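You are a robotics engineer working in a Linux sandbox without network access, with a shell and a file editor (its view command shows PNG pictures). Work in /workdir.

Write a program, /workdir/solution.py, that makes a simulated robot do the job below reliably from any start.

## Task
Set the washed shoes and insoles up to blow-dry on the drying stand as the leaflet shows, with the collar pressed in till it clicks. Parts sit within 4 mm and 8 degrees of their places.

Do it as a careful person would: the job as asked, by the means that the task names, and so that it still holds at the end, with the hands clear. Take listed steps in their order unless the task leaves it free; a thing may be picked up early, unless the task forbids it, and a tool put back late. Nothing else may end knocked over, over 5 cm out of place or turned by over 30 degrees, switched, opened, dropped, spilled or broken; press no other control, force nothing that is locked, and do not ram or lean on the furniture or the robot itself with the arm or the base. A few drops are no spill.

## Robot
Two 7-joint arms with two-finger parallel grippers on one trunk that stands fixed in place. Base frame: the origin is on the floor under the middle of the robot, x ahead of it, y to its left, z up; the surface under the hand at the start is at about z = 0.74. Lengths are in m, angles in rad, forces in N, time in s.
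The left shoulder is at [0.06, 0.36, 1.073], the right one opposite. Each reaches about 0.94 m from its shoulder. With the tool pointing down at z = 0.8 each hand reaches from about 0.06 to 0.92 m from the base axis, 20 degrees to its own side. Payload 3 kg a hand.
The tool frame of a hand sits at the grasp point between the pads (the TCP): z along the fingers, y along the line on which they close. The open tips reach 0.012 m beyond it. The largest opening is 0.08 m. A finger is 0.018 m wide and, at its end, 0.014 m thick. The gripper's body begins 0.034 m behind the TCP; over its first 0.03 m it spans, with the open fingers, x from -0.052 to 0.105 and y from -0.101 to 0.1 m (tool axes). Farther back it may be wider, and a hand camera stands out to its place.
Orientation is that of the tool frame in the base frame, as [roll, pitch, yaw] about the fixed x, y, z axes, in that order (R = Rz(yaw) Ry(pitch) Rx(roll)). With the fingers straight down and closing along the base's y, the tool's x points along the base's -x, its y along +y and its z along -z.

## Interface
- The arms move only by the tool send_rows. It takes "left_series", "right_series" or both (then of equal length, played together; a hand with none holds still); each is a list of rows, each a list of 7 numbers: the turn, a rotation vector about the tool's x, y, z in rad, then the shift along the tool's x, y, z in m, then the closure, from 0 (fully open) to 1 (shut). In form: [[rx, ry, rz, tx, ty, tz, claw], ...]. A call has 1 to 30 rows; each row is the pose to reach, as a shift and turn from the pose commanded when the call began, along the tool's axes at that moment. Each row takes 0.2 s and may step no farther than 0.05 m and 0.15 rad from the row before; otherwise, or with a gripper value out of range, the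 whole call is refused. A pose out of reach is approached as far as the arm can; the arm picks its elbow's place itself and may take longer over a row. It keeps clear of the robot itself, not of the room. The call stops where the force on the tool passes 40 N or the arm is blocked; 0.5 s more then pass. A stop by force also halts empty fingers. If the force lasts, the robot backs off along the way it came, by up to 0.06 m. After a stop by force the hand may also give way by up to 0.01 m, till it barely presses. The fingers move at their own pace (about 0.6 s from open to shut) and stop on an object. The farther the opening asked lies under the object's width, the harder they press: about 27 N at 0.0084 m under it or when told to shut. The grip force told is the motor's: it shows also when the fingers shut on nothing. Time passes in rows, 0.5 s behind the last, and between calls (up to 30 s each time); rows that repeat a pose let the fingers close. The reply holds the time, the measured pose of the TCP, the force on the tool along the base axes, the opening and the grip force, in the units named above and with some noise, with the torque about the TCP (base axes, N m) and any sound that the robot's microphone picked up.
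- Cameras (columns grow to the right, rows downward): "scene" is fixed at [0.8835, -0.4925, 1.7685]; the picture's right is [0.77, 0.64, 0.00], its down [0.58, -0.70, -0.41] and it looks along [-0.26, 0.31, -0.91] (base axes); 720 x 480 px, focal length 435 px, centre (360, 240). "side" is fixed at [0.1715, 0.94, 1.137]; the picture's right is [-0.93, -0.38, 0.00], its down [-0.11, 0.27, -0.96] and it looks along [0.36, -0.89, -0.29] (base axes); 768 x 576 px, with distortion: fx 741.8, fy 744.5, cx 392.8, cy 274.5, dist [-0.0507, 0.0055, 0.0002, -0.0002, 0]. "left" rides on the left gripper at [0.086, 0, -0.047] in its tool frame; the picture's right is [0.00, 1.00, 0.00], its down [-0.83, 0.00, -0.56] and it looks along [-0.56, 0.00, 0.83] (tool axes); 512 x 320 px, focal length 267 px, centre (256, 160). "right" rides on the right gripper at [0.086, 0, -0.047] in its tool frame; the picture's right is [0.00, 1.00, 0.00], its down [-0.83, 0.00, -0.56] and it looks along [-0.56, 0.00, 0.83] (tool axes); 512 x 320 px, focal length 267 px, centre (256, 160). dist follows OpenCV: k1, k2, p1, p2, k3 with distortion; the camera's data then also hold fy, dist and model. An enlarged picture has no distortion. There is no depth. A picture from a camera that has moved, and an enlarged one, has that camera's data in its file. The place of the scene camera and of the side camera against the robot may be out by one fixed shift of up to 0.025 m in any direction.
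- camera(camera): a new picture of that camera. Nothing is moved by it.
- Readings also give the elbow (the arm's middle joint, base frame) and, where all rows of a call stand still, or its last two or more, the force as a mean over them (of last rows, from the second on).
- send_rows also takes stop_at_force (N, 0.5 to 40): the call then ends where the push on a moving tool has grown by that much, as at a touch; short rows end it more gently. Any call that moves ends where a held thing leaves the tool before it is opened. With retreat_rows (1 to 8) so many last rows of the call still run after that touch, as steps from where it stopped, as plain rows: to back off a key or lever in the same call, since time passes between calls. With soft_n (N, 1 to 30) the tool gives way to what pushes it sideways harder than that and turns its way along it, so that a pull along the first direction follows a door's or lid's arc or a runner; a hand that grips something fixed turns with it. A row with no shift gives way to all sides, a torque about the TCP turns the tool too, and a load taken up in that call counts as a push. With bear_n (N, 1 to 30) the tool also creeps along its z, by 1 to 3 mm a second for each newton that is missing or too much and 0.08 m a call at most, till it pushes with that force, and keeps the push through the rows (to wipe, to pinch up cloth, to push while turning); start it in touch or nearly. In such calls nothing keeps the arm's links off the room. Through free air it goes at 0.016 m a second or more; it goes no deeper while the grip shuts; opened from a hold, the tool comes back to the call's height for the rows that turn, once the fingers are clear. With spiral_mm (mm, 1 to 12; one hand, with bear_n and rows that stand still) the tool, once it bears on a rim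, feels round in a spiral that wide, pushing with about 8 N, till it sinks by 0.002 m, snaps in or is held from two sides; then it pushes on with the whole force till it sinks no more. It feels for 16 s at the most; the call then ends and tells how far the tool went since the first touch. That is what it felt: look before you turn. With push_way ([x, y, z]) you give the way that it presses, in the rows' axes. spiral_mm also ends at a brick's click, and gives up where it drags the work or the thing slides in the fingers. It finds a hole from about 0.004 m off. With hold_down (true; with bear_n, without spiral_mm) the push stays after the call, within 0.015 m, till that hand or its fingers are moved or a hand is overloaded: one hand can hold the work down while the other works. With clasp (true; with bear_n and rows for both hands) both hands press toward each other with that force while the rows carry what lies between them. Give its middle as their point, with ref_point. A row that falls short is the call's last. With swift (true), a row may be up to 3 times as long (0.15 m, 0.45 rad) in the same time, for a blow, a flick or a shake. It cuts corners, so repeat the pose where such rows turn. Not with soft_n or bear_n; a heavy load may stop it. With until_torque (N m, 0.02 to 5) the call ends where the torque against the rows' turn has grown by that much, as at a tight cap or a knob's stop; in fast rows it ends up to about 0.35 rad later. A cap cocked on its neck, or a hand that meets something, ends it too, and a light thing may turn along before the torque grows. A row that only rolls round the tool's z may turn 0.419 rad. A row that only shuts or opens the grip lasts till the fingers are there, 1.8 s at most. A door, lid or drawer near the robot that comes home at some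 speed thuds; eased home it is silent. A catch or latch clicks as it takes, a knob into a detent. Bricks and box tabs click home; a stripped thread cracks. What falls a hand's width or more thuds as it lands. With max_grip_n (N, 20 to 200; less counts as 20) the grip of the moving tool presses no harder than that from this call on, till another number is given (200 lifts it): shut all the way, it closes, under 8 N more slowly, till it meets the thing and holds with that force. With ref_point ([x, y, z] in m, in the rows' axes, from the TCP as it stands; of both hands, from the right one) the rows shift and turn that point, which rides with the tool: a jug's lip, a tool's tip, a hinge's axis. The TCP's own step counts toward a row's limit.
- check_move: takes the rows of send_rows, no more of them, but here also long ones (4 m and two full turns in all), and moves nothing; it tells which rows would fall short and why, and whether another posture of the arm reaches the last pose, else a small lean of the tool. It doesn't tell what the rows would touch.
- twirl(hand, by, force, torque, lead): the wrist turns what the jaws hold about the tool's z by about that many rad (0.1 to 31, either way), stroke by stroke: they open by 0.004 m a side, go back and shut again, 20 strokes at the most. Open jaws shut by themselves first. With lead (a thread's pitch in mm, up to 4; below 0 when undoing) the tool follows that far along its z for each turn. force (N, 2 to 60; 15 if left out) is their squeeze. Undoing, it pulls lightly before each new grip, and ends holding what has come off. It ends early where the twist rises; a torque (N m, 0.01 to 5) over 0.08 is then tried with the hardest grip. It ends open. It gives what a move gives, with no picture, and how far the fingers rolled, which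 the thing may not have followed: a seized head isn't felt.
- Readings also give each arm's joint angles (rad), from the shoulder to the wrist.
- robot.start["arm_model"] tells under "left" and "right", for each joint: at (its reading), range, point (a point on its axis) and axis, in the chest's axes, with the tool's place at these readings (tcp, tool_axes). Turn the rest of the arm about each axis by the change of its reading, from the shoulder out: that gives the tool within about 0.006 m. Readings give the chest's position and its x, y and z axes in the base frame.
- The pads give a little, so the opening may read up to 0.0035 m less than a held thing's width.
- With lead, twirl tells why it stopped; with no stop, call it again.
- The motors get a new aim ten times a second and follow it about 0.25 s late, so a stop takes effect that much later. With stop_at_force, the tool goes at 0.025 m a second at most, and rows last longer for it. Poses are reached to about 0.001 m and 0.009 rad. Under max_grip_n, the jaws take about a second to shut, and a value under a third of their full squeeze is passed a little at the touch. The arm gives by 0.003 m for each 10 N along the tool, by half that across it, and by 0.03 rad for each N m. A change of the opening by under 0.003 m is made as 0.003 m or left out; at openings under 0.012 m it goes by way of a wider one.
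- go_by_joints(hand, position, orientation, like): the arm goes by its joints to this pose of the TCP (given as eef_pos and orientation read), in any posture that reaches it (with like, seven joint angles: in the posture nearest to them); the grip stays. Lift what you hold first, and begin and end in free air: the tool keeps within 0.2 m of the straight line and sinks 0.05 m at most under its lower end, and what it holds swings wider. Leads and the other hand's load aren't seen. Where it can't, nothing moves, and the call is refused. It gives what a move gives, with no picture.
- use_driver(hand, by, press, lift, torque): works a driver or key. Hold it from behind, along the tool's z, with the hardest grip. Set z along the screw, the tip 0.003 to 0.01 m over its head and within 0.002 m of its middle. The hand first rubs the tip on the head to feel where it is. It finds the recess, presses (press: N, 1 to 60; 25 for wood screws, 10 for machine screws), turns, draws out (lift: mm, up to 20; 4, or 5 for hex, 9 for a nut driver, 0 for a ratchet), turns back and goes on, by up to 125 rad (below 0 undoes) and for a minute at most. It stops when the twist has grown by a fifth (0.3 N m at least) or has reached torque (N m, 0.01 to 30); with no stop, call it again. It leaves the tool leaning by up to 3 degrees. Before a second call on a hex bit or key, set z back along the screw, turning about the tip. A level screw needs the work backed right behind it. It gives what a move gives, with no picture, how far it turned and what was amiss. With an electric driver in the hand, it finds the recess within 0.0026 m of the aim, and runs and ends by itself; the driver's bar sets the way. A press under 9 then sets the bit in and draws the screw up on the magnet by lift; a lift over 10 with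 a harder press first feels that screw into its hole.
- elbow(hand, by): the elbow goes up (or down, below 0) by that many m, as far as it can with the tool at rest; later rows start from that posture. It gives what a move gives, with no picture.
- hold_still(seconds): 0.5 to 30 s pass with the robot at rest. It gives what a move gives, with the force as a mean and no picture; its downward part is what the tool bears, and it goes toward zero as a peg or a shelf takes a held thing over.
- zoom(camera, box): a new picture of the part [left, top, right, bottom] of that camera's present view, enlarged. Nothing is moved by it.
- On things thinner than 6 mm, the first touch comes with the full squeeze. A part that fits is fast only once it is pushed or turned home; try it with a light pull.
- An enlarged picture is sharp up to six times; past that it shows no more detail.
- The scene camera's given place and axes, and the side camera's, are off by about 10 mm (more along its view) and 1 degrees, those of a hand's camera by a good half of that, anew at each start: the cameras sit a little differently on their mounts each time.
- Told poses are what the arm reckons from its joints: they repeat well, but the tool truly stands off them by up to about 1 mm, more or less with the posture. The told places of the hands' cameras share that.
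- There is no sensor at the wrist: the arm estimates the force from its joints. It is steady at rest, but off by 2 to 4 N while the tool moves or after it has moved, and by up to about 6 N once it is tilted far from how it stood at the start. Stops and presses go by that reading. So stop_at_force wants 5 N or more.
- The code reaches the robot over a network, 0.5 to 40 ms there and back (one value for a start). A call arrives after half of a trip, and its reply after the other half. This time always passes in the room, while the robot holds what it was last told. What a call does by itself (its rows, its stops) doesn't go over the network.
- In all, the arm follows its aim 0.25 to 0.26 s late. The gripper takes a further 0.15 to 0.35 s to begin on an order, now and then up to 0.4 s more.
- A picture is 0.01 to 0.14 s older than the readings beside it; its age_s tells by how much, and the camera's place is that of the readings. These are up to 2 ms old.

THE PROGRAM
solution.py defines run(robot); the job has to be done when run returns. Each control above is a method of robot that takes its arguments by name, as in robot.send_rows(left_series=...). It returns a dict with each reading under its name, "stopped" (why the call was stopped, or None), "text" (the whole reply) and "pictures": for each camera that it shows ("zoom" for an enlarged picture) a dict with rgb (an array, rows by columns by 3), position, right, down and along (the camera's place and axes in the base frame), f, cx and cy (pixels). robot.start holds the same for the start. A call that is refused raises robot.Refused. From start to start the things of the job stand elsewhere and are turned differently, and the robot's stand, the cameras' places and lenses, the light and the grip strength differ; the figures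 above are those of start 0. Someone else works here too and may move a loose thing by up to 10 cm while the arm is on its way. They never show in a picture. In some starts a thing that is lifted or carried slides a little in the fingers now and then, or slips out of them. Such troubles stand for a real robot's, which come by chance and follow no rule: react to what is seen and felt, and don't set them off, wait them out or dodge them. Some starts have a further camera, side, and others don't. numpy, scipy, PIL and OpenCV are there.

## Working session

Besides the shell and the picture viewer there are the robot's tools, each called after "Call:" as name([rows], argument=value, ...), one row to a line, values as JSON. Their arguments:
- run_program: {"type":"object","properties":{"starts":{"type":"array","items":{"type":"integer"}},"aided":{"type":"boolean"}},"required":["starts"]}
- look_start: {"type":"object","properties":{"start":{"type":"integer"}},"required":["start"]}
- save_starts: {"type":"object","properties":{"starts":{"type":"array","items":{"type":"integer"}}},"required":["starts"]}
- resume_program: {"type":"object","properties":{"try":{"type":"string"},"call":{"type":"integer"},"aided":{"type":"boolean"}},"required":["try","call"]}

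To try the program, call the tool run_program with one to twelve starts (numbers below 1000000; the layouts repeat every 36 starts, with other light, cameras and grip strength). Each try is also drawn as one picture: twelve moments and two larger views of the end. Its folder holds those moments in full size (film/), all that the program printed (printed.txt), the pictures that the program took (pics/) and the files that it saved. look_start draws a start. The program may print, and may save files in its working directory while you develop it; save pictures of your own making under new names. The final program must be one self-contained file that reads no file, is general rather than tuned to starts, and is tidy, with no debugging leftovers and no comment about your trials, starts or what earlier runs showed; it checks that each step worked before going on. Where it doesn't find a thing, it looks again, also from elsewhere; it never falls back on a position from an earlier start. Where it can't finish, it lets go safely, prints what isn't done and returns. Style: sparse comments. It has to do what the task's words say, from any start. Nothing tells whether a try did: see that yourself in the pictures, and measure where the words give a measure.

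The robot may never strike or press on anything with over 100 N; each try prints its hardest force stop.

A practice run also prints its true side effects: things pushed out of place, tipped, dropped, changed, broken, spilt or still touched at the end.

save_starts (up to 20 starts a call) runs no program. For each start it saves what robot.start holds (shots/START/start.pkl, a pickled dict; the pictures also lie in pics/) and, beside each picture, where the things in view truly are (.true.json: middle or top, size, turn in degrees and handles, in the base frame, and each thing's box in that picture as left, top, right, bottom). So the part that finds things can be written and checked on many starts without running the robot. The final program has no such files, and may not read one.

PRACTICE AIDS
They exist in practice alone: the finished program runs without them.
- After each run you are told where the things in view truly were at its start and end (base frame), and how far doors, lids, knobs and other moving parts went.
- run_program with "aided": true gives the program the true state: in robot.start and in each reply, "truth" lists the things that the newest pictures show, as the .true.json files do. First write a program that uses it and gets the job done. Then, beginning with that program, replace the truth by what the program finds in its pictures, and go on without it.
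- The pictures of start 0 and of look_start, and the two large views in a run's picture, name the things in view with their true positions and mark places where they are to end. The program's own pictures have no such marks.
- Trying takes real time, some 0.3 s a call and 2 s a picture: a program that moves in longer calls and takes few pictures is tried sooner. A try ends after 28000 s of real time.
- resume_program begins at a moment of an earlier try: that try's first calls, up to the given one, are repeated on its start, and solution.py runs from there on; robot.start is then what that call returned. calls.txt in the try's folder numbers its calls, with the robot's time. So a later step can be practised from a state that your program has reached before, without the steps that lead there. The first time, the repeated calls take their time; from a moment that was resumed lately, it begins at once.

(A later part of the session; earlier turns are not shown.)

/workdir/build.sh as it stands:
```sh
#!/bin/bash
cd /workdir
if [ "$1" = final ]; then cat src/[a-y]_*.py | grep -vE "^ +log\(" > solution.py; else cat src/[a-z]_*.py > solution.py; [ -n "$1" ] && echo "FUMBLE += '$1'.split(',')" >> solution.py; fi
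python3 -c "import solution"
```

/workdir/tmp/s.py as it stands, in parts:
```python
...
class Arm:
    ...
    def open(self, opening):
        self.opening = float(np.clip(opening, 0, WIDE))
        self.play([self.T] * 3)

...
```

```bash
cd /workdir && grep -n "def " src/g_job.py && grep -n "def calibrate" -A70 src/*.py | head -150
```

```text
23:    def __init__(self, robot):
31:    def all(self, kind):
34:    def others(self, *things):
37:    def held(self):
40:    def missing(self):
43:    def forget(self, thing):
47:    def headroom(self):
51:    def room(self, *without):
54:    def present(self, *without):
60:    def stand(self):
63:    def sitter(self, seat, leeway):
70:    def trapped(self, thing):
75:    def go(self, arm, T):
91:    def go_look(self, arm, T):
103:    def back_off(self, arm):
109:    def park(self, arm):
113:    def use(self, side):
117:    def views(self, side, spots, distance, headings=(None,)):
127:    def overview(self, side, offset=0):
132:    def glances(self, spot, distance=300):
144:    def survey(self):
174:    def sightings(self, clues, kind, fallen):
196:    def find(self, views, kinds=KINDS, fallen=False):
213:    def follow_hunches(self, kinds, fallen):
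224:    def seek(self, views, fallen=True, kinds=KINDS):
238:    def track(self, thing, views, spread=None):
254:    def update(self, views):
259:        def shows(view, thing):
272:    def inspect(self, thing):
278:    def review(self, spot):
296:def slides(tool, grip, drops, tilts, sides):
314:    def __init__(self, job, arm, stop, where):
323:    def frame(self):
326:    def above(self, height):
330:    def left(self):
334:    def on_rim(self):
337:    def check_room(self):
342:    def check_base(self):
351:    def side_view(self):
358:    def measure(self):
368:    def bear(self, force, **options):
371:    def rise(self, by):
374:    def aim(self, height):
381:    def lower(self):
395:    def realign(self):
405:    def feel_round(self):
414:    def sink(self):
425:    def swivel(self):
438:    def carry(self):
465:    def catch(self):
477:    def release(self, opening):
505:    def __init__(self, robot):
510:    def clicked(self):
514:    def filled(self, seat):
524:    def next_seats(self):
537:    def free_spots(self, thing, room):
546:    def stations(self, thing, room):
563:    def goal(self, seat):
572:    def plan(self, thing, goal, *without):
596:    def watch(self, thing, views):
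604:    def take(self, arm, thing, where, grasp, opening):
606:        def frame():
626:    def rack_of(self, insole):
629:    def ease(self, arm, rack):
643:    def grip(self, arm, thing, T, grasp):
665:    def fit_held(self, arm, view, starts, spread):
674:    def check_grip(self, arm):
700:    def call_helper(self, arm):
705:        def rate(T):
716:    def look_across(self, arm, view):
726:    def hand_over(self, giver, where, twin, grasp):
744:    def lift(self, arm):
748:    def put(self, arm, stop, where, opening):
755:    def carry(self, thing, source, stop, side, g):
772:    def idle(self, thing):
777:    def loose(self, thing):
780:    def move_aside(self, thing):
796:    def make_room(self, thing, goal):
806:    def drags(self, thing):
815:        def promise(way):
821:        def clear(room, side, poses):
837:    def drag(self, thing):
850:    def nudge(self, seat):
874:    def bring(self, seats):
907:    def recover(self, mishap):
921:    def work(self):
948:    def set_down(self, arm):
964:    def give_up(self, arm):
969:    def finish(self):
981:def run(robot):
src/c_vision.py:158:def calibrate(arms, things, views, reaches):
src/c_vision.py-159-    """Corrects the turn of the hands' cameras about the fingers together with the poses of the things."""
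src/c_vision.py-160-    stiffness = (np.concatenate([t.spread for t in things] + [[0.015] * 3] * len(arms)) + 1e-6) ** -2.0
src/c_vision.py-161-    total = np.zeros(len(stiffness))
src/c_vision.py-162-    for reach in reaches:
src/c_vision.py-163-        normal, pull = np.diag(stiffness), -stiffness * total
src/c_vision.py-164-        for (k, thing), view in itertools.product(enumerate(things), views):
src/c_vision.py-165-            terms = view.edge_terms(thing, [t for t in things if t is not thing], reach, thing.level)[0]
src/c_vision.py-166-            unknowns = np.r_[6 * k + np.arange(6), 6 * len(things) + 3 * arms.index(view.arm) + np.arange(3)]
src/c_vision.py-167-            normal[np.ix_(unknowns, unknowns)] += terms[:, :9] * thing.kind.trust
src/c_vision.py-168-            pull[unknowns] += terms[:, 9] * thing.kind.trust
src/c_vision.py-169-        steps = np.linalg.solve(normal, pull)
src/c_vision.py-170-        total += steps
src/c_vision.py-171-        for thing, step in zip(things, steps[:6 * len(things)].reshape(-1, 6)):
src/c_vision.py-172-            thing.T = thing.level @ twist(step) @ inv(thing.level) @ thing.T
src/c_vision.py-173-        for arm, step in zip(arms, steps[6 * len(things):].reshape(-1, 3)):
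src/c_vision.py-174-            arm.mount = twist(np.r_[0, 0, 0, step]) @ arm.mount
--
src/z_dev.py:79:def calibrate(arms, things, views, reaches):
src/z_dev.py-80-    t0 = time.process_time(); before = [t.T.copy() for t in things]
src/z_dev.py-81-    _cal(arms, things, views, reaches)
src/z_dev.py-82-    log('mounts', {a.side: np.r_[a.mount[:3, 3], np.degrees(untwist(a.mount)[3:])] for a in arms}, 'cpu %.1f' % (time.process_time() - t0))
src/z_dev.py-83-    for t, b in zip(things, before):
src/z_dev.py-84-      if max(apart(b, t.T)) > 2.5: log('   ', t.kind.name, six(t.T), 'moved %.1f %.1f' % apart(b, t.T))
src/z_dev.py-85-_pic = Arm.picture
src/z_dev.py-86-def picture(s, *a):
src/z_dev.py-87-    v = _pic(s, *a); job = DEV['job']
src/z_dev.py-88-    DEV['views'].append(dict(n=DEV['n'], side=s.side, T=s.T, gap=s.gap, mount=s.mount, white=s.white, f=v.f, cx=v.centre[0], cy=v.centre[1],
src/z_dev.py-89-                             png=cv2.imencode('.png', v.rgb)[1].tobytes(), truth=DEV.get('now'),
src/z_dev.py-90-                             things=[(t.kind.name, t.T.copy(), t is s.held) for t in job.things]))
src/z_dev.py-91-    return v
src/z_dev.py-92-Arm.picture = picture
src/z_dev.py-93-_init = Job.__init__
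src/z_dev.py-94-def init(s, robot):
src/z_dev.py-95-    _init(s, robot); DEV['job'] = s
src/z_dev.py-96-Job.__init__ = init
src/z_dev.py-97-_open = Arm.open
src/z_dev.py-98-def open_(s, o):
src/z_dev.py-99-    _open(s, o); log('  open', s.side, round(o, 1), '-> gap', round(s.gap, 1), 'F', s.force, 'q', s.joints)
src/z_dev.py-100-Arm.open = open_
src/z_dev.py-101-_take = Job.take
src/z_dev.py-102-def take(s, arm, thing, where, grasp, opening):
src/z_dev.py-103-    log('TAKE', arm.side, thing.kind.name, 'grasp', six(grasp.T @ DOWN), 'opening', opening, 'tool', six(where @ grasp.T @ DOWN))
src/z_dev.py-104-    if thing.kind.name + '~' in FUMBLE and not any(s.sitter(seat, NEAR) is thing for seat in SEATS):
src/z_dev.py-105-        for a in np.random.default_rng(int(1e3 * abs(thing.T[0, 3]))).permutation([45, -45]).tolist() + [35, -35]:
src/z_dev.py-106-            g = Grasp(grasp.T @ turn(y=a), grasp.width, 9, 0)
src/z_dev.py-107-            if thing.kind.admits(g.T, opening) and s.room(thing).toll(arm.side, where @ g.T, opening, grasp.width) < 20:
src/z_dev.py-108-                done = _take(s, arm, thing, where, g, opening)
src/z_dev.py-109-                if done:
src/z_dev.py-110-                    FUMBLE.remove(thing.kind.name + '~'); log('TWISTED', a)
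src/z_dev.py-111-                    s.lift(arm); arm.line(shift(z=40) @ arm.T)
src/z_dev.py-112-                    arm.grasp = grasp; arm.grip = arm.seen = grasp.T @ turn(y=-np.sign(a) * (57 - abs(a))); thing.T = arm.T @ inv(arm.grip)
src/z_dev.py-113-                return done
src/z_dev.py-114-    return _take(s, arm, thing, where, grasp, opening)
src/z_dev.py-115-Job.take = take
src/z_dev.py-116-_put = Job.put
src/z_dev.py-117-def put(s, arm, stop, where, opening):
src/z_dev.py-118-    log('PUT', six(where), 'tool', six(where @ arm.grip @ DOWN), 'F', arm.force)
src/z_dev.py-119-    th = arm.held
src/z_dev.py-120-    if th.kind.name in FUMBLE and stop.seat in SEATS:
src/z_dev.py-121-        FUMBLE.remove(th.kind.name); rng = np.random.default_rng(int(1e3 * abs(th.T[0, 3])))
src/z_dev.py-122-        s.lift(arm); room = s.room(th)
src/z_dev.py-123-        for k in range(300):
src/z_dev.py-124-            spot = np.r_[th.middle[:2] + rng.uniform() * (s.stand.middle - th.middle)[:2] + rng.normal(size=2) * (30 + k / 2), 0]
src/z_dev.py-125-            R = twist(np.r_[0, 0, 0, unit(np.r_[rng.normal(size=2), 0]) * np.radians(rng.uniform(35, 70))]) @ pose(th.T[:3, :3], 0)
src/z_dev.py-126-            R[:3, 3] = spot - R[:3, :3] @ th.mesh.centre; R[2, 3] += 45 - th.mesh.lowest(R)
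src/z_dev.py-127-            if s.table.holds(spot, 110) and spot[0] < 830 and room.to_things([spot + 15 * UP], 200) > th.mesh.radius + 10 and room.toll(arm.side, R @ arm.grip, 80, 80) < 3 and strain(arm.side, R @ arm.grip) < 3: break
src/z_dev.py-128-        s.go(arm, R @ arm.grip); arm.held = None; arm.open(80); arm.line(arm.T @ shift(z=-60))
src/z_dev.py-129-        raise Slip('FUMBLED ' + th.kind.name, th)
src/z_dev.py-130-    if th.kind.name + '+' in FUMBLE and stop.seat in SEATS:
src/z_dev.py-131-        FUMBLE.remove(th.kind.name + '+'); a = np.random.default_rng(int(1e3 * abs(th.T[0, 3]))).uniform(0, 6.28)
src/z_dev.py-132-        where = shift(2.8 * np.cos(a), 2.8 * np.sin(a)) @ where; log('SKEW', (inv(stop.base.T) @ where)[:2, 3] - stop.seat.local[:2, 3])
src/z_dev.py-133-    _put(s, arm, stop, where, opening)
src/z_dev.py-134-Job.put = put
src/z_dev.py-135-_release = Placing.release
src/z_dev.py-136-def release(s, opening):
src/z_dev.py-137-    _release(s, opening)
src/z_dev.py-138-    if s.seat:
src/z_dev.py-139-        H = s.frame @ s.seat.local @ s.seat.sag
src/z_dev.py-140-        log('placed', six(inv(H) @ s.thing.T), np.round(s.thing.kind.misfit(s.thing.T, H), 1), truth_of(s.thing))
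src/z_dev.py-141-Placing.release = release
src/z_dev.py-142-_plan = Job.plan
src/z_dev.py-143-def plan(s, thing, goal, *a):
src/z_dev.py-144-    if 'nudge' in FUMBLE and thing.kind is SPOUT and goal.seat and s.sitter(goal.seat, ROUGHLY): return np.inf, []
src/z_dev.py-145-    return _plan(s, thing, goal, *a)
src/z_dev.py-146-Job.plan = plan
src/z_dev.py-147-_bring = Job.bring
src/z_dev.py-148-def bring(s, seats):
src/z_dev.py-149-    key = 'shove' + seats[0].kind.name[:3]
```

```bash
cd /workdir && sed -n 345,394p src/g_job.py && sed -n 660,725p src/g_job.py && sed -n 144,173p src/g_job.py && sed -n 60,120p src/c_vision.py
```

```text
        if base:
            view = self.arm.picture()
            shown = len(view.outline(base, self.job.others(base))[0])
            if shown > 80 and self.job.track(base, [view], (2, 2, 0, 0, 0, 0.006)) < 0.45:
                raise Mishap(f'the {base.kind.name} is not where it was', base)

    def side_view(self):
        """The other hand's picture. An insole is free along its slot, so the slot is measured in it as well."""
        view = self.arm.partner.picture(self.thing, 35)
        if self.thing.kind is INSOLE and self.base:
            self.job.track(self.base, [view], (2, 0, 0, 0, 0, 0))
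        return view

    def measure(self):
        """Measures the grip; what neither camera makes out between the fingers is taken no farther."""
        arm, found = self.arm, self.job.check_grip(self.arm)
        if arm.unsure and self.watched is None:
            self.watched = self.job.call_helper(arm)
        arm.strange = (self.job.look_across(arm, self.side_view()) if self.watched else found) < 0.55
        if arm.strange and found < 0.66:
            raise Mishap(f'the {self.thing.kind.name} cannot be made out between the fingers')
        self.check_room()

    def bear(self, force, **options):
        self.arm.play([self.arm.T] * 8, bear_n=force, push_way=(-self.way @ self.arm.T[:3, :3]).tolist(), **options)

    def rise(self, by):
        self.arm.line(shift(*(by * self.way)) @ self.arm.T, 8)

    def aim(self, height):
        self.check_base()
        self.measure()
        if self.arm.feel(self.above(height), 12):
            raise Jam(f'the {self.thing.kind.name} met something on its way down')
        self.arm.settle(self.above(height))

    def lower(self):
        """Feels its way down, slowest at the rim, and gives way to the sides where it sticks; True if it arrives."""
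        if not (self.on_rim and self.arm.feel(self.above(self.depth - 4), 6, 1)):
            self.arm.feel(self.above(0 if self.short > 1 else -3), 7)
        log('touch: left', round(self.left, 1))
        if self.left > 3:
            self.measure()
        before = np.inf
        while self.depth and self.slack - 1 < self.left < before - 2:
            before = self.left
            self.bear(9, soft_n=5)
            log('bear: left', round(self.left, 1), 'off', six(inv(self.above(self.left)) @ self.arm.T))
        return abs(self.left) < self.slack

            raise Mishap(f'the {thing.kind.name} is not well between the fingers', thing)
        if upright:
            arm.unsure |= max(apart(arm.grip, grip)) > 4
            arm.grip, thing.T = grip, arm.T @ inv(grip)

    def fit_held(self, arm, view, starts, spread):
        """The share of the held thing's outline that is found from the best of these starts, and the grip there."""
        thing, others = arm.held, self.others(arm.held)
        found = best_fit(thing, [view], others, starts, spread, arm.T, 0.9)
        if thing.kind is DRYER and found < 0.9:
            found = best_fit(thing, [view], others, thing.T @ DRYER.alike, spread, arm.T)
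        grip, thing.T = inv(thing.T) @ arm.T, arm.T @ inv(arm.grip)
        return found, grip

    def check_grip(self, arm):
        """Measures how the held thing sits in the fingers and returns the share of its outline that is found.

        After the first time only a clear slide counts.
        """
        thing = arm.held
        if thing.kind is DRYER and arm.grasp.close:
            arm.unsure = True
            return 1
        view, edge_on = arm.picture(thing), thing.kind is INSOLE and arm.grasp.width < 6
        if arm.seen is None or edge_on:
            spread = (0, 1, 0, 0, 0, 0) if edge_on else (2, 1, 2, 0.01, 0.06, 0.01)
            found, arm.grip = self.fit_held(arm, view, [arm.T @ inv(arm.grip)], spread)
            arm.seen = arm.grip
        else:
            thing.T = arm.T @ inv(arm.seen)
            found = fit(thing, [view], self.others(thing), (1,), np.zeros(6), arm.T)
            better, seen = self.fit_held(arm, view, slides(arm.T, arm.seen, 4, 5, 1), (2, 1, 2, 0.04, 0.06, 0.02))
            log('regrip', round(found, 2), round(better, 2), six(inv(seen) @ arm.seen))
            if better > found + 0.07 and (arm.unsure or np.greater(apart(inv(seen), inv(arm.seen)), (2, 3)).any()):
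                found, arm.grip, arm.seen = better, arm.grip @ inv(arm.seen) @ seen, seen
                log('ADOPT')
            arm.unsure |= found < 0.66 or max(apart(arm.seen, arm.grasp.T)) > 7 or abs(arm.gap - arm.width) > 2
        thing.T = arm.T @ inv(arm.grip)
        return found

    def call_helper(self, arm):
        """Brings the other hand to where it sees the held thing from the side; False if that fails."""
        helper, thing, room = arm.partner, arm.held, self.present()
        rim = apply(inv(arm.grip), thing.mesh.hull[::len(thing.mesh.hull) // 40 + 1])

        def rate(T):
            eye = apply(inv(arm.T) @ T, CAMERA[:3, 3])
            hidden = hand_mesh(round(arm.gap)).hides(eye, rim).mean()
            crowded = max(110 - room.to_other_arm(helper.side, T, WIDE, bulk(helper.side, T)), 0)
            return 40 * hidden + 30 * (1 - abs(unit(eye)[1])) ** 2 + (crowded / 25) ** 2

        T = room.viewpoint(helper.side, thing.middle - 15 * UP, 340, slopes=(20, 32, 44), rate=rate)[1]
        if T is not None:
            self.go_look(helper, T)
        return T is not None and apart(helper.T, T)[0] < 80

    def look_across(self, arm, view):
        """Measures with the other hand's camera how the held thing has slid; returns the share that is found."""
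        found, grip = self.fit_held(arm, view, slides(arm.T, arm.grip, 6, 9, 3), (9, 1, 9, 0, 0.2, 0))
        grip = grip @ shift(y=(inv(grip) @ arm.grip)[1, 3])
        log('across', arm.held.kind.name, round(found, 2), six(inv(grip) @ arm.grip), truth_of(arm.held))
        if found > 0.6 and max(apart(inv(grip), inv(arm.grip))) > 1.2:
            arm.grip = arm.seen = grip
            arm.held.T = arm.T @ inv(grip)
        return found

    def survey(self):
        """Measures the table, finds the things and sets the hands' cameras right."""
        views, arms = [], list(self.arms.values())
        for arm in arms:
            own = self.overview(arm.side)
            arm.white = white_of(own)
            locate_fingers(arm, own)
            if arm.side == 'left':
                self.table.measure(own)
            views += own
        self.find(views, (LEAFLET, STAND))
        if self.all(STAND):
            calibrate(arms, [self.stand], views, (8, 6, 4, 3, 2))
        self.find(views)
        self.seek(views, False, (LEAFLET, STAND, DRYER))
        for side, headings in (('right', (-50, 20, 90)), ('left', (-90, -20, 50))):
            views += self.views(side, [self.stand.middle], 330, headings)
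        calibrate(arms, [self.stand], views, (6, 4, 3))
        for arm in arms:
            locate_fingers(arm, views)
        calibrate(arms, self.things, views, (6, 4, 2.5, 1.5, 1.5))
        self.find(views)
        for thing in self.all(SPOUT) + self.all(JOINER):
            kind, clues = thing.kind, Clues(views, self.others(thing), self.table)
            own, *reverse = (clues.refine(Thing(kind, thing.T @ T))[0] for T in (np.eye(4), *kind.reversals))
            log('ends', round(own, 2), np.round(reverse, 2))
            if own < kind.needs + 0.08 or any(own < score + 0.18 for score in reverse):
                self.inspect(thing)
        self.seek(views, False)

        if not len(ends):
            return np.zeros((0, 3)), np.zeros((0, 2))
        along = np.diff(self.project(ends)[0], axis=1)[:, 0]
        sizes = length(along) + 1e-6
        total = np.cumsum(sizes)
        marks = np.arange(0, total[-1], max(3, total[-1] / 1200))
        k = np.searchsorted(total, marks)
        points = ends[k, 1] + (ends[k, 0] - ends[k, 1]) * ((total[k] - marks) / sizes[k])[:, None]
        seen = self.sees(points, [thing, *others])
        return points[seen], unit(along[k[seen], ::-1] * (1, -1))

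    def edge_offsets(self, pixels, across, reach):
        """How far the nearest edge lies across each pixel, and how distinct it is (0 to 1)."""
        steps = np.arange(-np.ceil(reach) - 2, np.ceil(reach) + 2.1, 0.5)
        profile = sample(self.smooth, pixels[:, None] + across[:, None] * steps[:, None])
        slope = length(profile[:, 2:] - profile[:, :-2])
        before, here, after, steps = slope[:, :-2], slope[:, 1:-1], slope[:, 2:], steps[2:-2]
        merit = np.sqrt(here) * (here >= after) * (here > before) * np.exp(-0.5 * (steps / (0.6 * reach)) ** 2)
        best = np.arange(len(pixels)), merit.argmax(1)
        before, here, after = before[best], here[best], after[best]
        offsets = steps[best[1]] + 0.5 * np.clip(0.5 * (before - after) / (before - 2 * here + after - 1e-6), -1, 1)
        return offsets, np.minimum(here / 0.8, 1) * (merit[best] > 0) * (here > 0.2)

    def edge_terms(self, thing, others, reach, frame):
        """Least-squares terms that pull the model onto the edges within reach (mm), and the counts of hits and tries.

        The unknowns are the thing's twist in the frame and the turn of the camera about the fingers.
        """
        points, across = self.outline(thing, others)
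        if len(points) < 8:
            return np.zeros((9, 10)), np.zeros(2)
        local = apply(inv(self.T), points)
        scale = self.f / np.median(local[:, 2])
        width = max(reach * scale, 2)
        offsets, weights = self.edge_offsets(self.project(points)[0], across, width)
        hits = ((abs(offsets) < max(1.2, 0.8 * scale)) * np.minimum(2 * weights, 1)).sum()
        gain = np.c_[across, -dot(across, local[:, :2]) / local[:, 2]] * self.f / local[:, 2:]
        gain = gain @ self.T[:3, :3].T
        rows = np.hstack([gain @ frame[:3, :3], np.cross(points - frame[:3, 3], gain) @ frame[:3, :3],
                          np.cross(gain, points - self.tool[:3, 3]) @ self.tool[:3, :3]])
        weights = weights / (1 + (offsets / (0.4 * width)) ** 2) / (0.25 + (0.3 * scale) ** 2)
        weights *= min(0.3, 60 / len(points))
        return rows.T * weights @ np.c_[rows, offsets], np.array([hits, len(points)])


def fit(thing, views, others, reaches, spread, frame=None):
    """Moves the thing's model onto the edges in the views and returns the share of its outline that is found.

    spread tells how far it may shift and turn along the axes of frame; reaches are the search widths in mm.
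    """
    lying = frame is None and thing.mesh.lowest(thing.T) < 3
    frame = thing.level if frame is None else frame
    stiffness, total = (np.array(spread) + 1e-6) ** -2.0, np.zeros(6)
    for reach in reaches:
        terms, (hits, tries) = map(sum, zip(*[view.edge_terms(thing, others, reach, frame) for view in views]))
        if lying:
            foot = min(apply(thing.T, thing.mesh.hull), key=lambda point: point[2])
            row = np.r_[UP, np.cross(foot - frame[:3, 3], UP) @ frame[:3, :3], 0, 0, 0, -foot[2]]
            terms += 25 * np.outer(row[:9], row)
        step = np.linalg.solve(terms[:6, :6] + np.diag(stiffness), terms[:6, 9] - stiffness * total)
        total += step
```

```bash
cd /workdir && ls runs/103_start369 | head -80; grep -n -i "insole\|mounts" runs/103_start369/log.txt | cut -c1-220 | head -90
```

```text
calls.txt
film
film.png
fit_095_shoe.jpg
fit_097_shoe.jpg
fit_104_shoe.jpg
fit_108_stand.jpg
fit_109_shoe.jpg
fit_114_stand.jpg
fit_115_shoe.jpg
fit_123_stand.jpg
fit_124_shoe.jpg
fit_128_shoe.jpg
fit_130_shoe.jpg
fit_137_shoe.jpg
fit_143_stand.jpg
fit_144_shoe.jpg
fit_149_stand.jpg
fit_150_shoe.jpg
fit_158_stand.jpg
fit_159_shoe.jpg
fit_162_insole.jpg
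fit_164_insole.jpg
fit_171_insole.jpg
fit_175_stand.jpg
fit_176_insole.jpg
fit_181_insole.jpg
fit_181_stand.jpg
fit_186_stand.jpg
fit_187_insole.jpg
fit_188_insole.jpg
fit_188_stand.jpg
fit_197_stand.jpg
fit_199_stand.jpg
fit_206_insole.jpg
fit_208_insole.jpg
fit_215_insole.jpg
fit_219_stand.jpg
fit_220_insole.jpg
fit_226_insole.jpg
fit_226_stand.jpg
fit_228_stand.jpg
fit_229_insole.jpg
fit_230_insole.jpg
fit_230_stand.jpg
fit_239_stand.jpg
fit_241_stand.jpg
fit_248_insole.jpg
fit_250_insole.jpg
fit_252_insole.jpg
fit_258_insole.jpg
fit_262_stand.jpg
fit_263_insole.jpg
fit_269_insole.jpg
fit_269_stand.jpg
fit_277_stand.jpg
fit_279_stand.jpg
fit_287_joiner.jpg
fit_289_joiner.jpg
fit_296_joiner.jpg
fit_300_stand.jpg
fit_301_joiner.jpg
fit_306_stand.jpg
fit_307_joiner.jpg
fit_313_joiner.jpg
fit_318_stand.jpg
fit_319_joiner.jpg
fit_327_joiner.jpg
fit_329_joiner.jpg
fit_336_joiner.jpg
fit_340_stand.jpg
fit_341_joiner.jpg
fit_345_joiner.jpg
fit_355_stand.jpg
fit_356_joiner.jpg
fit_365_spout.jpg
fit_367_spout.jpg
fit_374_spout.jpg
fit_378_stand.jpg
fit_379_spout.jpg
6:[36 49s] mounts {'left': array([-3.5 ,  4.3 ,  0.22,  0.42, -0.22,  0.02]), 'right': array([-10.33,  -1.7 ,  11.47,   0.19,  -0.11,  -0.21])} cpu 0.1
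9:[36 49s] find insole rack 1.24 [741.2 304.6  -0.    0.    0.  -90.2]
12:[36 49s] find insole 1.42 [721.3 304.3  10.    2.7  -0.  -90. ]
13:[36 49s] find insole 1.17 [761.9 304.4  10.    3.8  -0.  -90.1]
72:[61 110s] mounts {'left': array([-3.5 ,  4.3 ,  0.21,  0.36, -0.27,  0.  ]), 'right': array([-10.36,  -1.74,  11.44,   0.42,  -0.27,  -0.25])} cpu 0.1
73:[61 110s] mounts {'left': array([-3.5 ,  4.3 ,  0.12,  0.43, -0.25, -0.04]), 'right': array([-10.29,  -1.9 ,  10.8 ,   0.59,  -0.44,  -0.1 ])} cpu 1.7
135:[159 242s] plan insole 15.9 1 Stop
136:[159 242s] TAKE left insole grasp [-15.   0.  34.   0.   0.   0.] opening 20 tool [762.1 319.6  44.    0.    0.  -90.1]
137:[162 250s]  fit insole 1 q 0.96 [761.6 304.6  10.    3.2  -0.  -90.2] moved 0.5 0.5
138:[164 251s]  fit insole 1 q 0.93 [761.9 304.6  10.    3.5  -0.  -90.1] moved 0.3 0.2
140:[171 259s]  grip insole q 0.98 delta [ 0.  -0.1  0.  -0.  -0.  -0. ]
144:[181 273s] across insole 0.88 [ 4.6  0.   0.7  0.  -0.6 -0. ] truth-est [ 1.1 -0.4 -0. ] tilt 6/6
147:[188 280s] across insole 0.87 [-0.2 -0.  -0.   0.  -0.  -0. ] truth-est [5.3 0.3 1.2] tilt 6/6
154:[199 295s]  fit insole 2 q 0.69 [722.2  72.3  12.2  -6.3  -0.1 -90.6] moved 3.7 6.4
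155:[199 295s]  fit insole 2 q 0.87 [721.5  72.5  12.   -8.2  -0.  -90.6] moved 4.0 3.3
157:[199 295s] plan insole 16.0 1 Stop
158:[204 306s] TAKE left insole grasp [10.  0. 39.  0.  0.  0.] opening 20 tool [721.9 294.7  49.    0.    0.  -90. ]
159:[206 309s]  fit insole 1 q 0.98 [721.9 304.7  10.    3.5  -0.  -90.1] moved 0.0 0.2
160:[208 310s]  fit insole 1 q 0.96 [721.7 304.7  10.    3.4  -0.  -90.2] moved 0.2 0.2
162:[215 318s]  grip insole q 1.00 delta [-0.  -0.4  0.  -0.   0.  -0. ]
166:[226 335s] across insole 0.77 [-7.   0.  -0.   0.  -0.4 -0. ] truth-est [0.4 0.1 0.8] tilt 6/6
170:[230 340s] across insole 0.73 [ 0.2 -0.  -0.1  0.   0.  -0. ] truth-est [-7.2  0.8  0.9] tilt 6/6
177:[241 356s]  fit insole 2 q 0.50 [519.7  70.2  12.   -0.5  -0.  -91.6] moved 4.1 1.8
178:[241 356s]  fit insole 2 q 0.77 [519.9  69.7  12.    3.2  -0.  -90.7] moved 3.6 2.0
180:[241 356s] plan insole 19.5 1 Stop
181:[246 372s] TAKE left insole grasp [30.  0. 48.  0. 15.  0.] opening 15 tool [517.6  39.7  60.    3.1  15.  -89.9]
182:[248 373s]  fit insole 1 q 0.92 [519.2  69.7  12.    1.8  -0.  -90.7] moved 0.8 1.4
183:[250 374s]  fit insole 1 q 0.94 [522.2  69.6  12.    5.2  -0.  -90. ] moved 3.0 3.4
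184:[252 375s]  fit insole 1 q 0.93 [522.   69.6  12.    5.4  -0.  -89.9] moved 0.2 0.2
186:[258 382s]  grip insole q 1.00 delta [ 0.  -0.3  0.   0.   0.  -0. ]
190:[269 394s] across insole 0.72 [-1.  -0.  -0.3  0.   0.  -0. ] truth-est [-5.  -0.2 -0.1] tilt 3/3
197:[279 405s]  fit insole 2 q 0.46 [522.5  65.2  11.9   1.9   0.  -91.8] moved 1.8 2.6
198:[279 405s]  fit insole 2 q 0.58 [523.7  62.3  12.1  -0.2  -0.  -91. ] moved 5.1 4.9
199:[279 405s]  fit insole 2 q 0.84 [522.3  64.7  12.    4.7  -0.  -90. ] moved 1.9 0.3
392:[609 854s]  fit insole 3 q 0.74 [519.7  72.6  12.    3.8  -0.  -89.8] moved 2.1 0.9
393:[609 854s]  fit insole 3 q 0.76 [721.   70.2  12.   -5.7  -0.  -89.5] moved 3.4 2.6
397:[609 854s] plan insole 22.5 1 Stop
398:[613 872s] TAKE left insole grasp [-15.   0.  34.   0. -15.   0.] opening 11 tool [723.4  85.2  45.9  -6.2 -14.9 -87.9]
399:[616 878s]  fit insole 1 q 0.70 [719.2  70.2  12.   -6.4  -0.  -90. ] moved 1.8 0.9
400:[618 879s]  fit insole 1 q 0.77 [718.6  70.2  12.   -6.8  -0.  -90.4] moved 0.6 0.5
402:[620 882s] MISHAP the hand met something on its way to the insole
404:[624 889s] TRUTH off washed insole 209.4 [727.  67.  44.] -90.0 5
413:[631 898s] find insole 1.17 [725.1  66.4  12.   -4.4  -0.  -89.6]
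416:[643 922s] find insole 1.36 [724.3  65.8  12.   -5.6  -0.  -89.8]
421:[654 942s]  fit insole 3 q 0.94 [522.1  71.1  12.    4.5  -0.  -89.7] moved 0.2 0.9
425:[654 942s]  fit insole 3 q 0.95 [724.7  66.7  12.   -5.   -0.  -89.7] moved 0.8 0.7
426:[654 942s] plan insole 24.5 1 Stop
427:[654 942s] TAKE left insole grasp [-15.   0.  34.   0.  15. 180.] opening 15 tool [725.9  81.7  46.    3.1  15.   91.2]
428:[657 958s]  fit insole 1 q 0.91 [724.7  66.7  12.   -5.   -0.  -89.8] moved 0.0 0.1
429:[659 959s]  fit insole 1 q 0.94 [724.5  66.7  12.   -5.   -0.  -89.8] moved 0.2 0.1
431:[666 967s]  grip insole q 0.98 delta [ 0.  -0.1 -0.  -0.   0.  -0. ]
435:[675 976s] across insole 0.82 [-8.2  0.  -1.6 -0.   2.7  0. ] truth-est [ 0.  -0.6  0.7] tilt 3/3
442:[685 985s]  fit insole 2 q 0.72 [723.   72.7  12.   -1.6   0.  -89.2] moved 2.3 1.7
443:[685 985s]  fit insole 2 q 0.79 [724.5  72.2  12.   -4.5   0.  -90. ] moved 0.4 0.5
497:[774 1092s]  fit insole 3 q 0.94 [522.2  71.3  12.    4.7  -0.  -89.7] moved 0.1 0.1
501:[774 1092s]  fit insole 3 q 0.92 [724.7  68.1  12.   -4.3   0.  -89.7] moved 3.8 0.2
502:[774 1092s] plan insole 23.7 1 Stop
503:[774 1092s] TAKE left insole grasp [-15.   0.  34.   0.  15. 180.] opening 11 tool [725.9  83.1  46.    3.1  15.   91.1]
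504:[777 1108s]  fit insole 1 q 0.97 [724.7  68.1  12.   -4.5   0.  -89.9] moved 0.0 0.2
505:[779 1109s]  fit insole 1 q 0.97 [724.8  68.1  12.   -4.4   0.  -89.8] moved 0.1 0.1
507:[786 1117s]  grip insole q 0.97 delta [ 0.  -0.1 -0.   0.  -0.   0. ]
512:[798 1128s] across insole 0.78 [-9.6  0.  -0.8 -0.   1.7  0. ] truth-est [-0.8 -0.2 -0. ] tilt 3/3
519:[808 1138s]  fit insole 2 q 0.71 [723.5  71.2  12.   -0.9  -0.  -89.1] moved 2.3 1.2
520:[808 1138s]  fit insole 2 q 0.81 [724.9  70.8  12.   -3.9  -0.  -89.8] moved 1.9 1.1
550:[859 1205s]  fit insole 3 q 0.92 [522.2  71.4  12.    3.5  -0.  -89.6] moved 0.3 1.1
554:[859 1205s]  fit insole 3 q 0.97 [724.9  66.7  12.   -3.9  -0.  -89.6] moved 3.3 0.1
555:[859 1205s] plan insole 23.7 1 Stop
556:[859 1205s] TAKE left insole grasp [-15.   0.  34.   0.  15. 180.] opening 11 tool [726.1  81.7  46.    3.1  15.   91.2]
557:[862 1220s]  fit insole 1 q 1.00 [725.1  66.7  12.   -3.9  -0.  -89.8] moved 0.1 0.2
558:[864 1221s]  fit insole 1 q 0.99 [724.9  66.7  12.   -3.9  -0.  -89.8] moved 0.1 0.1
560:[871 1229s]  grip insole q 0.98 delta [-0.  -0.3 -0.   0.   0.  -0. ]
565:[881 1239s] across insole 0.79 [-6.9  0.   0.4 -0.   0.2 -0. ] truth-est [ 1.1 -0.7  1. ] tilt 3/3
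571:[891 1248s]  fit insole 2 q 0.74 [723.6  70.2  11.9  -1.2   0.  -89. ] moved 2.7 1.5
572:[891 1248s]  fit insole 2 q 0.81 [724.4  70.6  12.   -4.8   0.  -89.9] moved 1.4 0.2
593:[917 1291s]  fit insole 3 q 0.80 [520.4  73.4  12.    3.5  -0.  -89.5] moved 1.0 0.2
598:[917 1291s]  fit insole 2 q 0.67 [722.2  69.7  12.   -4.3  -0.  -89.4] moved 2.5 0.7
645:[997 1391s]  fit insole 3 q 0.94 [522.2  71.5  12.    3.6  -0.  -89.7] moved 1.1 0.2
649:[997 1391s]  fit insole 3 q 0.95 [724.5  65.9  12.   -4.9  -0.  -89.6] moved 2.8 0.9
653:[1000 1402s] END insole [0.4 3.6]
654:[1000 1402s] END insole [5.8 4.9]
664:[1000 1402s] TRUE insole [-0.5 -0.7  0.8] 0.0 3
665:[1000 1402s] TRUE insole [5.  1.5 0.8] 0.0 5
```

```bash
cd /workdir && sed -n 1,8p runs/103_start369/log.txt | cut -c1-200; sed -n 56,76p runs/103_start369/log.txt | cut -c1-200; sed -n 140,178p runs/103_start369/log.txt | cut -c1-200; cat tools/off.py; python3 -c "
from PIL import Image
a=[Image.open('runs/103_start369/'+n) for n in ('fit_181_stand.jpg','fit_181_insole.jpg','fit_226_stand.jpg','fit_226_insole.jpg')]
w,h=a[0].size; print(w,h)
m=Image.new('RGB',(2*w,2*h))
for i,x in enumerate(a): m.paste(x.resize((w,h)),((i%2)*w,(i//2)*h))
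m.save('tmp/h1.png')"
```

```text
[4 4s]   unwind right None [-0.13 -0.38  0.13  2.42  0.05  1.09  0.69] -> [-0.03 -0.37  0.04  2.42  0.01  1.09  0.72] off 0.2
[17 22s]   unwind left None [ 0.06 -0.49 -0.41  2.58 -0.23  1.02 -0.91] -> [-0.37 -0.45  0.01  2.6  -0.01  0.99 -1.09] off 0.4
[29 38s]   unwind right None [ 0.38  0.47 -0.3   1.49  0.13  1.2  -0.98] -> [ 0.13  0.46  0.01  1.49 -0.01  1.2  -0.9 ] off 0.5
[36 49s] find leaflet 0.9 [908.1  19.8  -0.   -0.   -0.  -88.2]
[36 49s] find stand 0.96 [623.8  13.6   0.   -0.   -0.  -91.4]
[36 49s] mounts {'left': array([-3.5 ,  4.3 ,  0.22,  0.42, -0.22,  0.02]), 'right': array([-10.33,  -1.7 ,  11.47,   0.19,  -0.11,  -0.21])} cpu 0.1
[36 49s] find dryer holder 0.75 [ 742.2 -245.    -0.     0.     0.  -179.4]
[36 49s] find dryer holder 0.76 [ 742.3 -247.8   -0.    -0.    -0.  -179.1]
[36 49s] FLIP
[36 49s] FLIP
[36 49s] FLIP
[36 49s] FLIP
[36 49s] FLIP
[36 49s] find joiner 0.79 [466.6  51.3  -0.   -0.    0.    5.1]
[36 49s] FLIP
[36 49s] FLIP
[36 49s] FLIP
[36 49s] FLIP
[36 49s] find joiner 0.76 [ 462.5   52.2   -0.    -0.    -0.  -130. ]
[41 79s] TRUTH off pipe joiner 551.7 [466.  51.  31.] -46.0 0
[41 79s] TRUTH off air spout 206.1 [ 434. -227.   28.] -82.0 0
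[41 79s] TRUTH off travel hair dryer 12.7 [ 733. -319.   43.] 127.0 85
[41 79s] TRUTH off leaflet 8.8 [916.  15. 133.] -87.0 0
[47 89s]   unwind right None [-0.14  0.32  0.41  2.12  0.45  0.67 -1.67] -> [ 0.21  0.29  0.04  2.1   0.61  0.72 -1.77] off 0.5
[61 110s] mounts {'left': array([-3.5 ,  4.3 ,  0.21,  0.36, -0.27,  0.  ]), 'right': array([-10.36,  -1.74,  11.44,   0.42,  -0.27,  -0.25])} cpu 0.1
[61 110s] mounts {'left': array([-3.5 ,  4.3 ,  0.12,  0.43, -0.25, -0.04]), 'right': array([-10.29,  -1.9 ,  10.8 ,   0.59,  -0.44,  -0.1 ])} cpu 1.7
[61 110s]     leaflet [911.3  20.1  -0.   -0.   -0.  -86.8] moved 3.2 1.4
[61 110s]     spout [ 641.9 -250.7   -0.     0.    -0.    92.9] moved 3.3 0.4
[61 110s]     cartridge [ 587.2 -421.1   -0.     0.     0.    -8.1] moved 2.6 3.5
[171 259s]  grip insole q 0.98 delta [ 0.  -0.1  0.  -0.  -0.  -0. ]
[171 259s] PUT [724.7  71.   12.1  -6.   -0.  -89.9] tool [728.3  86.   45.9  -6.   -0.  -89.9] F [-1.6  0.1 -0.1]
[175 265s]  fit stand 1 q 0.94 [623.2  10.2  -0.    0.   -0.  -89.8] moved 0.3 0.1
[181 273s]  fit stand 1 q 0.43 [623.3   9.9  -0.    0.   -0.  -89.8] moved 0.4 0.0
[181 273s] across insole 0.88 [ 4.6  0.   0.7  0.  -0.6 -0. ] truth-est [ 1.1 -0.4 -0. ] tilt 6/6
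[186 280s]  fit stand 1 q 0.98 [623.2  10.1  -0.    0.   -0.  -89.7] moved 0.2 0.1
[188 280s]  fit stand 1 q 0.28 [623.2  11.4  -0.    0.   -0.  -89.7] moved 1.3 0.0
[188 280s] across insole 0.87 [-0.2 -0.  -0.   0.  -0.  -0. ] truth-est [5.3 0.3 1.2] tilt 6/6
[194 292s]   rows {'stop_at_force': 7} F [-2.   0.6  0.8] gap 0.0036 STOP stopped in row 5 (left hand): FORCE []
[194 292s] touch: left 0.9
[194 292s] put: left 0.9
[195 293s]   open left 11 -> gap 10.5 F [-1.5  0.8  1.3] q [ 0.27  0.98  0.16  1.28 -0.14  0.99 -1.12]
[197 295s]  fit stand 1 q 0.94 [623.6  10.7  -0.    0.   -0.  -89.8] moved 0.7 0.0
[199 295s]  fit stand 1 q 0.34 [623.6  12.9  -0.    0.   -0.  -89.8] moved 2.1 0.0
[199 295s]  fit insole 2 q 0.69 [722.2  72.3  12.2  -6.3  -0.1 -90.6] moved 3.7 6.4
[199 295s]  fit insole 2 q 0.87 [721.5  72.5  12.   -8.2  -0.  -90.6] moved 4.0 3.3
[199 295s] placed [ 1.1 -4.3 -0.  -8.2 -0.  -0.8] [1.2 8.2] truth-est [5.6 1.  1.3] tilt 5/8
[199 295s] plan insole 16.0 1 Stop
[204 306s] TAKE left insole grasp [10.  0. 39.  0.  0.  0.] opening 20 tool [721.9 294.7  49.    0.    0.  -90. ]
[206 309s]  fit insole 1 q 0.98 [721.9 304.7  10.    3.5  -0.  -90.1] moved 0.0 0.2
[208 310s]  fit insole 1 q 0.96 [721.7 304.7  10.    3.4  -0.  -90.2] moved 0.2 0.2
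[214 318s]   open left 0 -> gap 3.6 F [-2.1  0.9  1.2] q [-0.03  0.76  0.14  1.72 -0.14  0.68 -1.39]
[215 318s]  grip insole q 1.00 delta [-0.  -0.4  0.  -0.   0.  -0. ]
[215 318s] PUT [522.   72.7  12.1   6.   -0.  -89.8] tool [518.3  62.7  50.9   6.   -0.  -89.8] F [-2.1  0.9  1.2]
[219 325s]  fit stand 1 q 0.92 [623.8  10.4  -0.    0.   -0.  -89.8] moved 2.5 0.1
[226 335s]  fit stand 1 q 0.44 [623.9   3.6  -0.    0.   -0.  -89.8] moved 6.8 0.0
[226 335s] across insole 0.77 [-7.   0.  -0.   0.  -0.4 -0. ] truth-est [0.4 0.1 0.8] tilt 6/6
[228 340s]  fit stand 1 q 0.87 [623.8   9.   -0.    0.   -0.  -89.7] moved 5.4 0.1
[228 340s]  fit stand 1 q 0.92 [623.7  10.6  -0.    0.   -0.  -89.8] moved 1.6 0.1
[230 340s]  fit stand 1 q 0.33 [623.7   8.2  -0.    0.   -0.  -89.8] moved 2.4 0.0
[230 340s] across insole 0.73 [ 0.2 -0.  -0.1  0.   0.  -0. ] truth-est [-7.2  0.8  0.9] tilt 6/6
[236 352s]   rows {'stop_at_force': 7} F [-1.9  1.1  2.5] gap 0.0036 STOP stopped in row 5 (left hand): FORCE []
[236 352s] touch: left -0.2
[236 352s] put: left -0.2
[237 354s]   open left 11 -> gap 10.5 F [-2.1  0.8  1.8] q [ 0.42  0.49  0.12  2.26 -0.36  0.32 -0.7 ]
[239 356s]  fit stand 1 q 0.91 [623.5  11.   -0.    0.   -0.  -89.9] moved 2.8 0.1
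[241 356s]  fit stand 1 q 0.44 [623.5   6.2  -0.    0.   -0.  -89.9] moved 4.8 0.0
[241 356s]  fit insole 2 q 0.50 [519.7  70.2  12.   -0.5  -0.  -91.6] moved 4.1 1.8
[241 356s]  fit insole 2 q 0.77 [519.9  69.7  12.    3.2  -0.  -90.7] moved 3.6 2.0
import sys; sys.path.insert(0,'/workdir')
import pickle,warnings; warnings.filterwarnings('ignore')
import solution as S
from solution import *
S.log=lambda *a: print(*a)
BYNAME={k.name:k for k in NAMES.values()}
class FArm: pass
def load(run,sel=lambda d:True,mount='last'):
    D=pickle.load(open(f'/workdir/runs/{run}/views.pkl','rb')); arms={}
    for side in SIDES:
        a=arms[side]=FArm(); a.side=side; a.held=None
        ms=[d['mount'] for d in D if d['side']==side]; a.mount=ms[-1] if mount=='last' and ms else np.eye(4)
    for side in SIDES:
        p=arms[side].partner=FArm(); p.T=shift(z=-5000); p.gap=80
    V=[]
    for i,d in enumerate(D):
        d['i']=i
        if not sel(d): continue
        a=arms[d['side']]; a.T=d['T']; a.gap=d['gap']
        v=View(a,dict(rgb=cv2.imdecode(np.frombuffer(d['png'],np.uint8),1),f=d['f'],cx=d['cx'],cy=d['cy'])); v.d=d; V.append(v)
    return arms,V
def things_of(v): return [Thing(BYNAME[n],T.copy()) for n,T,h in v.d['things']]
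512 320
```

View /workdir/tmp/h1.png

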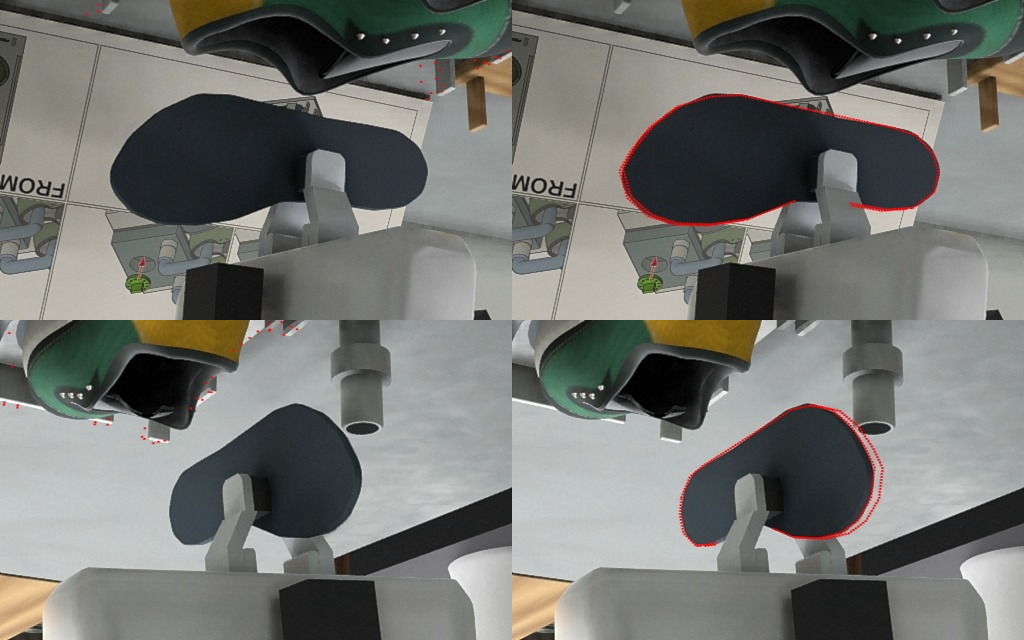

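```bash
cd /workdir && ./build.sh >/dev/null; sed -n 1,58p src/c_vision.py; grep -n "def picture" -A28 src/b_arm.py; grep -n -i "stand" runs/103_start369/printed.txt | head; ls runs/*/views.pkl | wc -l; ls runs/*/views.pkl | tail -30 | tr '\n' ' '
```

```text
# ---------------------------------------------------------------- seeing

FINGER = Mesh(([[(x * wide, y, z) for x, y in ((-1, near), (1, near), (1, far), (-1, far))]
                for z, wide, near, far in ((-34, 11, 1, 28), (-22, 11, 1, 26), (-7, 10, -0.6, 16), (13, 10, -0.6, 15),
                                           (13, 0, 7, 7))], 'k'))
SLIDING = np.array([30, 30, 0, 0, 0, 0.5])
LOOSE = np.array([10, 10, 10, 0.2, 0.2, 0.2])
SLOTTED = np.array([4, 0.7, 0, 0.08, 0, 0.01])
NARROWING = (6, 4, 2.5, 1.5, 1, 1)


def first(pair):
    return pair[0]


def sample(image, pixels):
    return cv2.remap(image, (pixels - 0.5).astype(np.float32), None, cv2.INTER_LINEAR, borderMode=cv2.BORDER_REPLICATE)


class View:
    def __init__(self, arm, picture):
        self.arm, self.rgb = arm, picture['rgb']
        self.tool, self.colours = arm.T, None
        self.f, self.centre = picture['f'], np.array([picture['cx'], picture['cy']])
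        self.size = np.array(self.rgb.shape[1::-1])
        self.smooth = cv2.GaussianBlur(np.sqrt(self.rgb.astype(np.float32) + 6), (0, 0), 0.8)
        self.hands = [(FINGER, arm.T @ turn(z=z) @ shift(y=arm.gap / 2)) for z in (0, 180)]
        self.hands.append((hand_mesh(round(arm.partner.gap)), arm.partner.T))

    @property
    def T(self):
        return self.tool @ self.arm.mount @ CAMERA

    def project(self, points):
        """Pixels of the points, and whether each is in the picture."""
        local = apply(inv(self.T), points)
        pixels = local[..., :2] / np.maximum(local[..., 2:], 1) * self.f + self.centre
        return pixels, (local[..., 2] > 20) & (pixels > 2).all(-1) & (pixels < self.size - 2).all(-1)

    def sees(self, points, things):
        """Which points are in the picture and hidden neither by the things nor by the hands."""
        seen = self.project(points)[1]
        eye = self.T[:3, 3]
        for mesh, T in self.hands + [(thing.mesh, thing.T) for thing in things]:
            near = seen & (length(np.cross(unit(points - eye), apply(T, mesh.centre) - eye)) < mesh.radius)
            if near.any():
                back = inv(T)
                seen[near] = ~mesh.hides(apply(back, eye), apply(back, points[near]))
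        return seen

    def outline(self, thing, others):
        """Visible points on the thing's edges, and the directions across these edges in the picture."""
        mesh = thing.mesh
        facing = dot(apply(inv(thing.T), self.T[:3, 3]) - mesh.middles, mesh.normals) > 0
        a, b = facing[mesh.edges[:, 2:].T]
        ends = apply(thing.T, mesh.vertices)[mesh.edges[(a != b) | (a & mesh.sharp), :2]]
200:    def picture(self, thing=None, margin=15):
201-        """A picture of the hand's camera, enlarged to the thing if one is given."""
202-        if thing is not None:
203-            points = apply(inv(self.T @ self.mount @ CAMERA) @ thing.T, thing.mesh.vertices)
204-            depth = np.maximum(points[:, 2:], 20)
205-            pixels = np.clip(points[:, :2] / depth * 266.7, (-256, -160), (256, 160))
206-            low, high = pixels.min(0), pixels.max(0)
207-            half = max(((high - low) / 2 + margin * 266.7 / depth.mean()) / (1.6, 1)) * np.array([1.6, 1])
208-            if half[1] < 130:
209-                half = np.maximum(half, (64, 40))
210-                middle = np.clip((low + high) / 2 + (256, 160), half, (512, 320) - half)
211-                reply = self.robot.zoom(camera=self.side, box=np.r_[middle - half, middle + half].tolist())
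212-                return View(self, reply['pictures']['zoom'])
213-        return View(self, self.robot.camera(camera=self.side)['pictures'][self.side])
314
runs/090_start336/views.pkl runs/090_start337/views.pkl runs/090_start338/views.pkl runs/090_start339/views.pkl runs/090_start340/views.pkl runs/090_start341/views.pkl runs/091_start342/views.pkl runs/091_start343/views.pkl runs/091_start344/views.pkl runs/091_start345/views.pkl runs/091_start346/views.pkl runs/091_start347/views.pkl runs/091_start348/views.pkl runs/091_start349/views.pkl runs/091_start350/views.pkl runs/091_start351/views.pkl runs/091_start352/views.pkl runs/091_start353/views.pkl runs/101_start332/views.pkl runs/101_start334/views.pkl runs/101_start335/views.pkl runs/101_start341/views.pkl runs/101_start343/views.pkl runs/101_start344/views.pkl runs/101_start353/views.pkl runs/101_start360/views.pkl runs/103_start356/views.pkl runs/103_start366/views.pkl runs/103_start369/views.pkl runs/103_start371/views.pkl 
```

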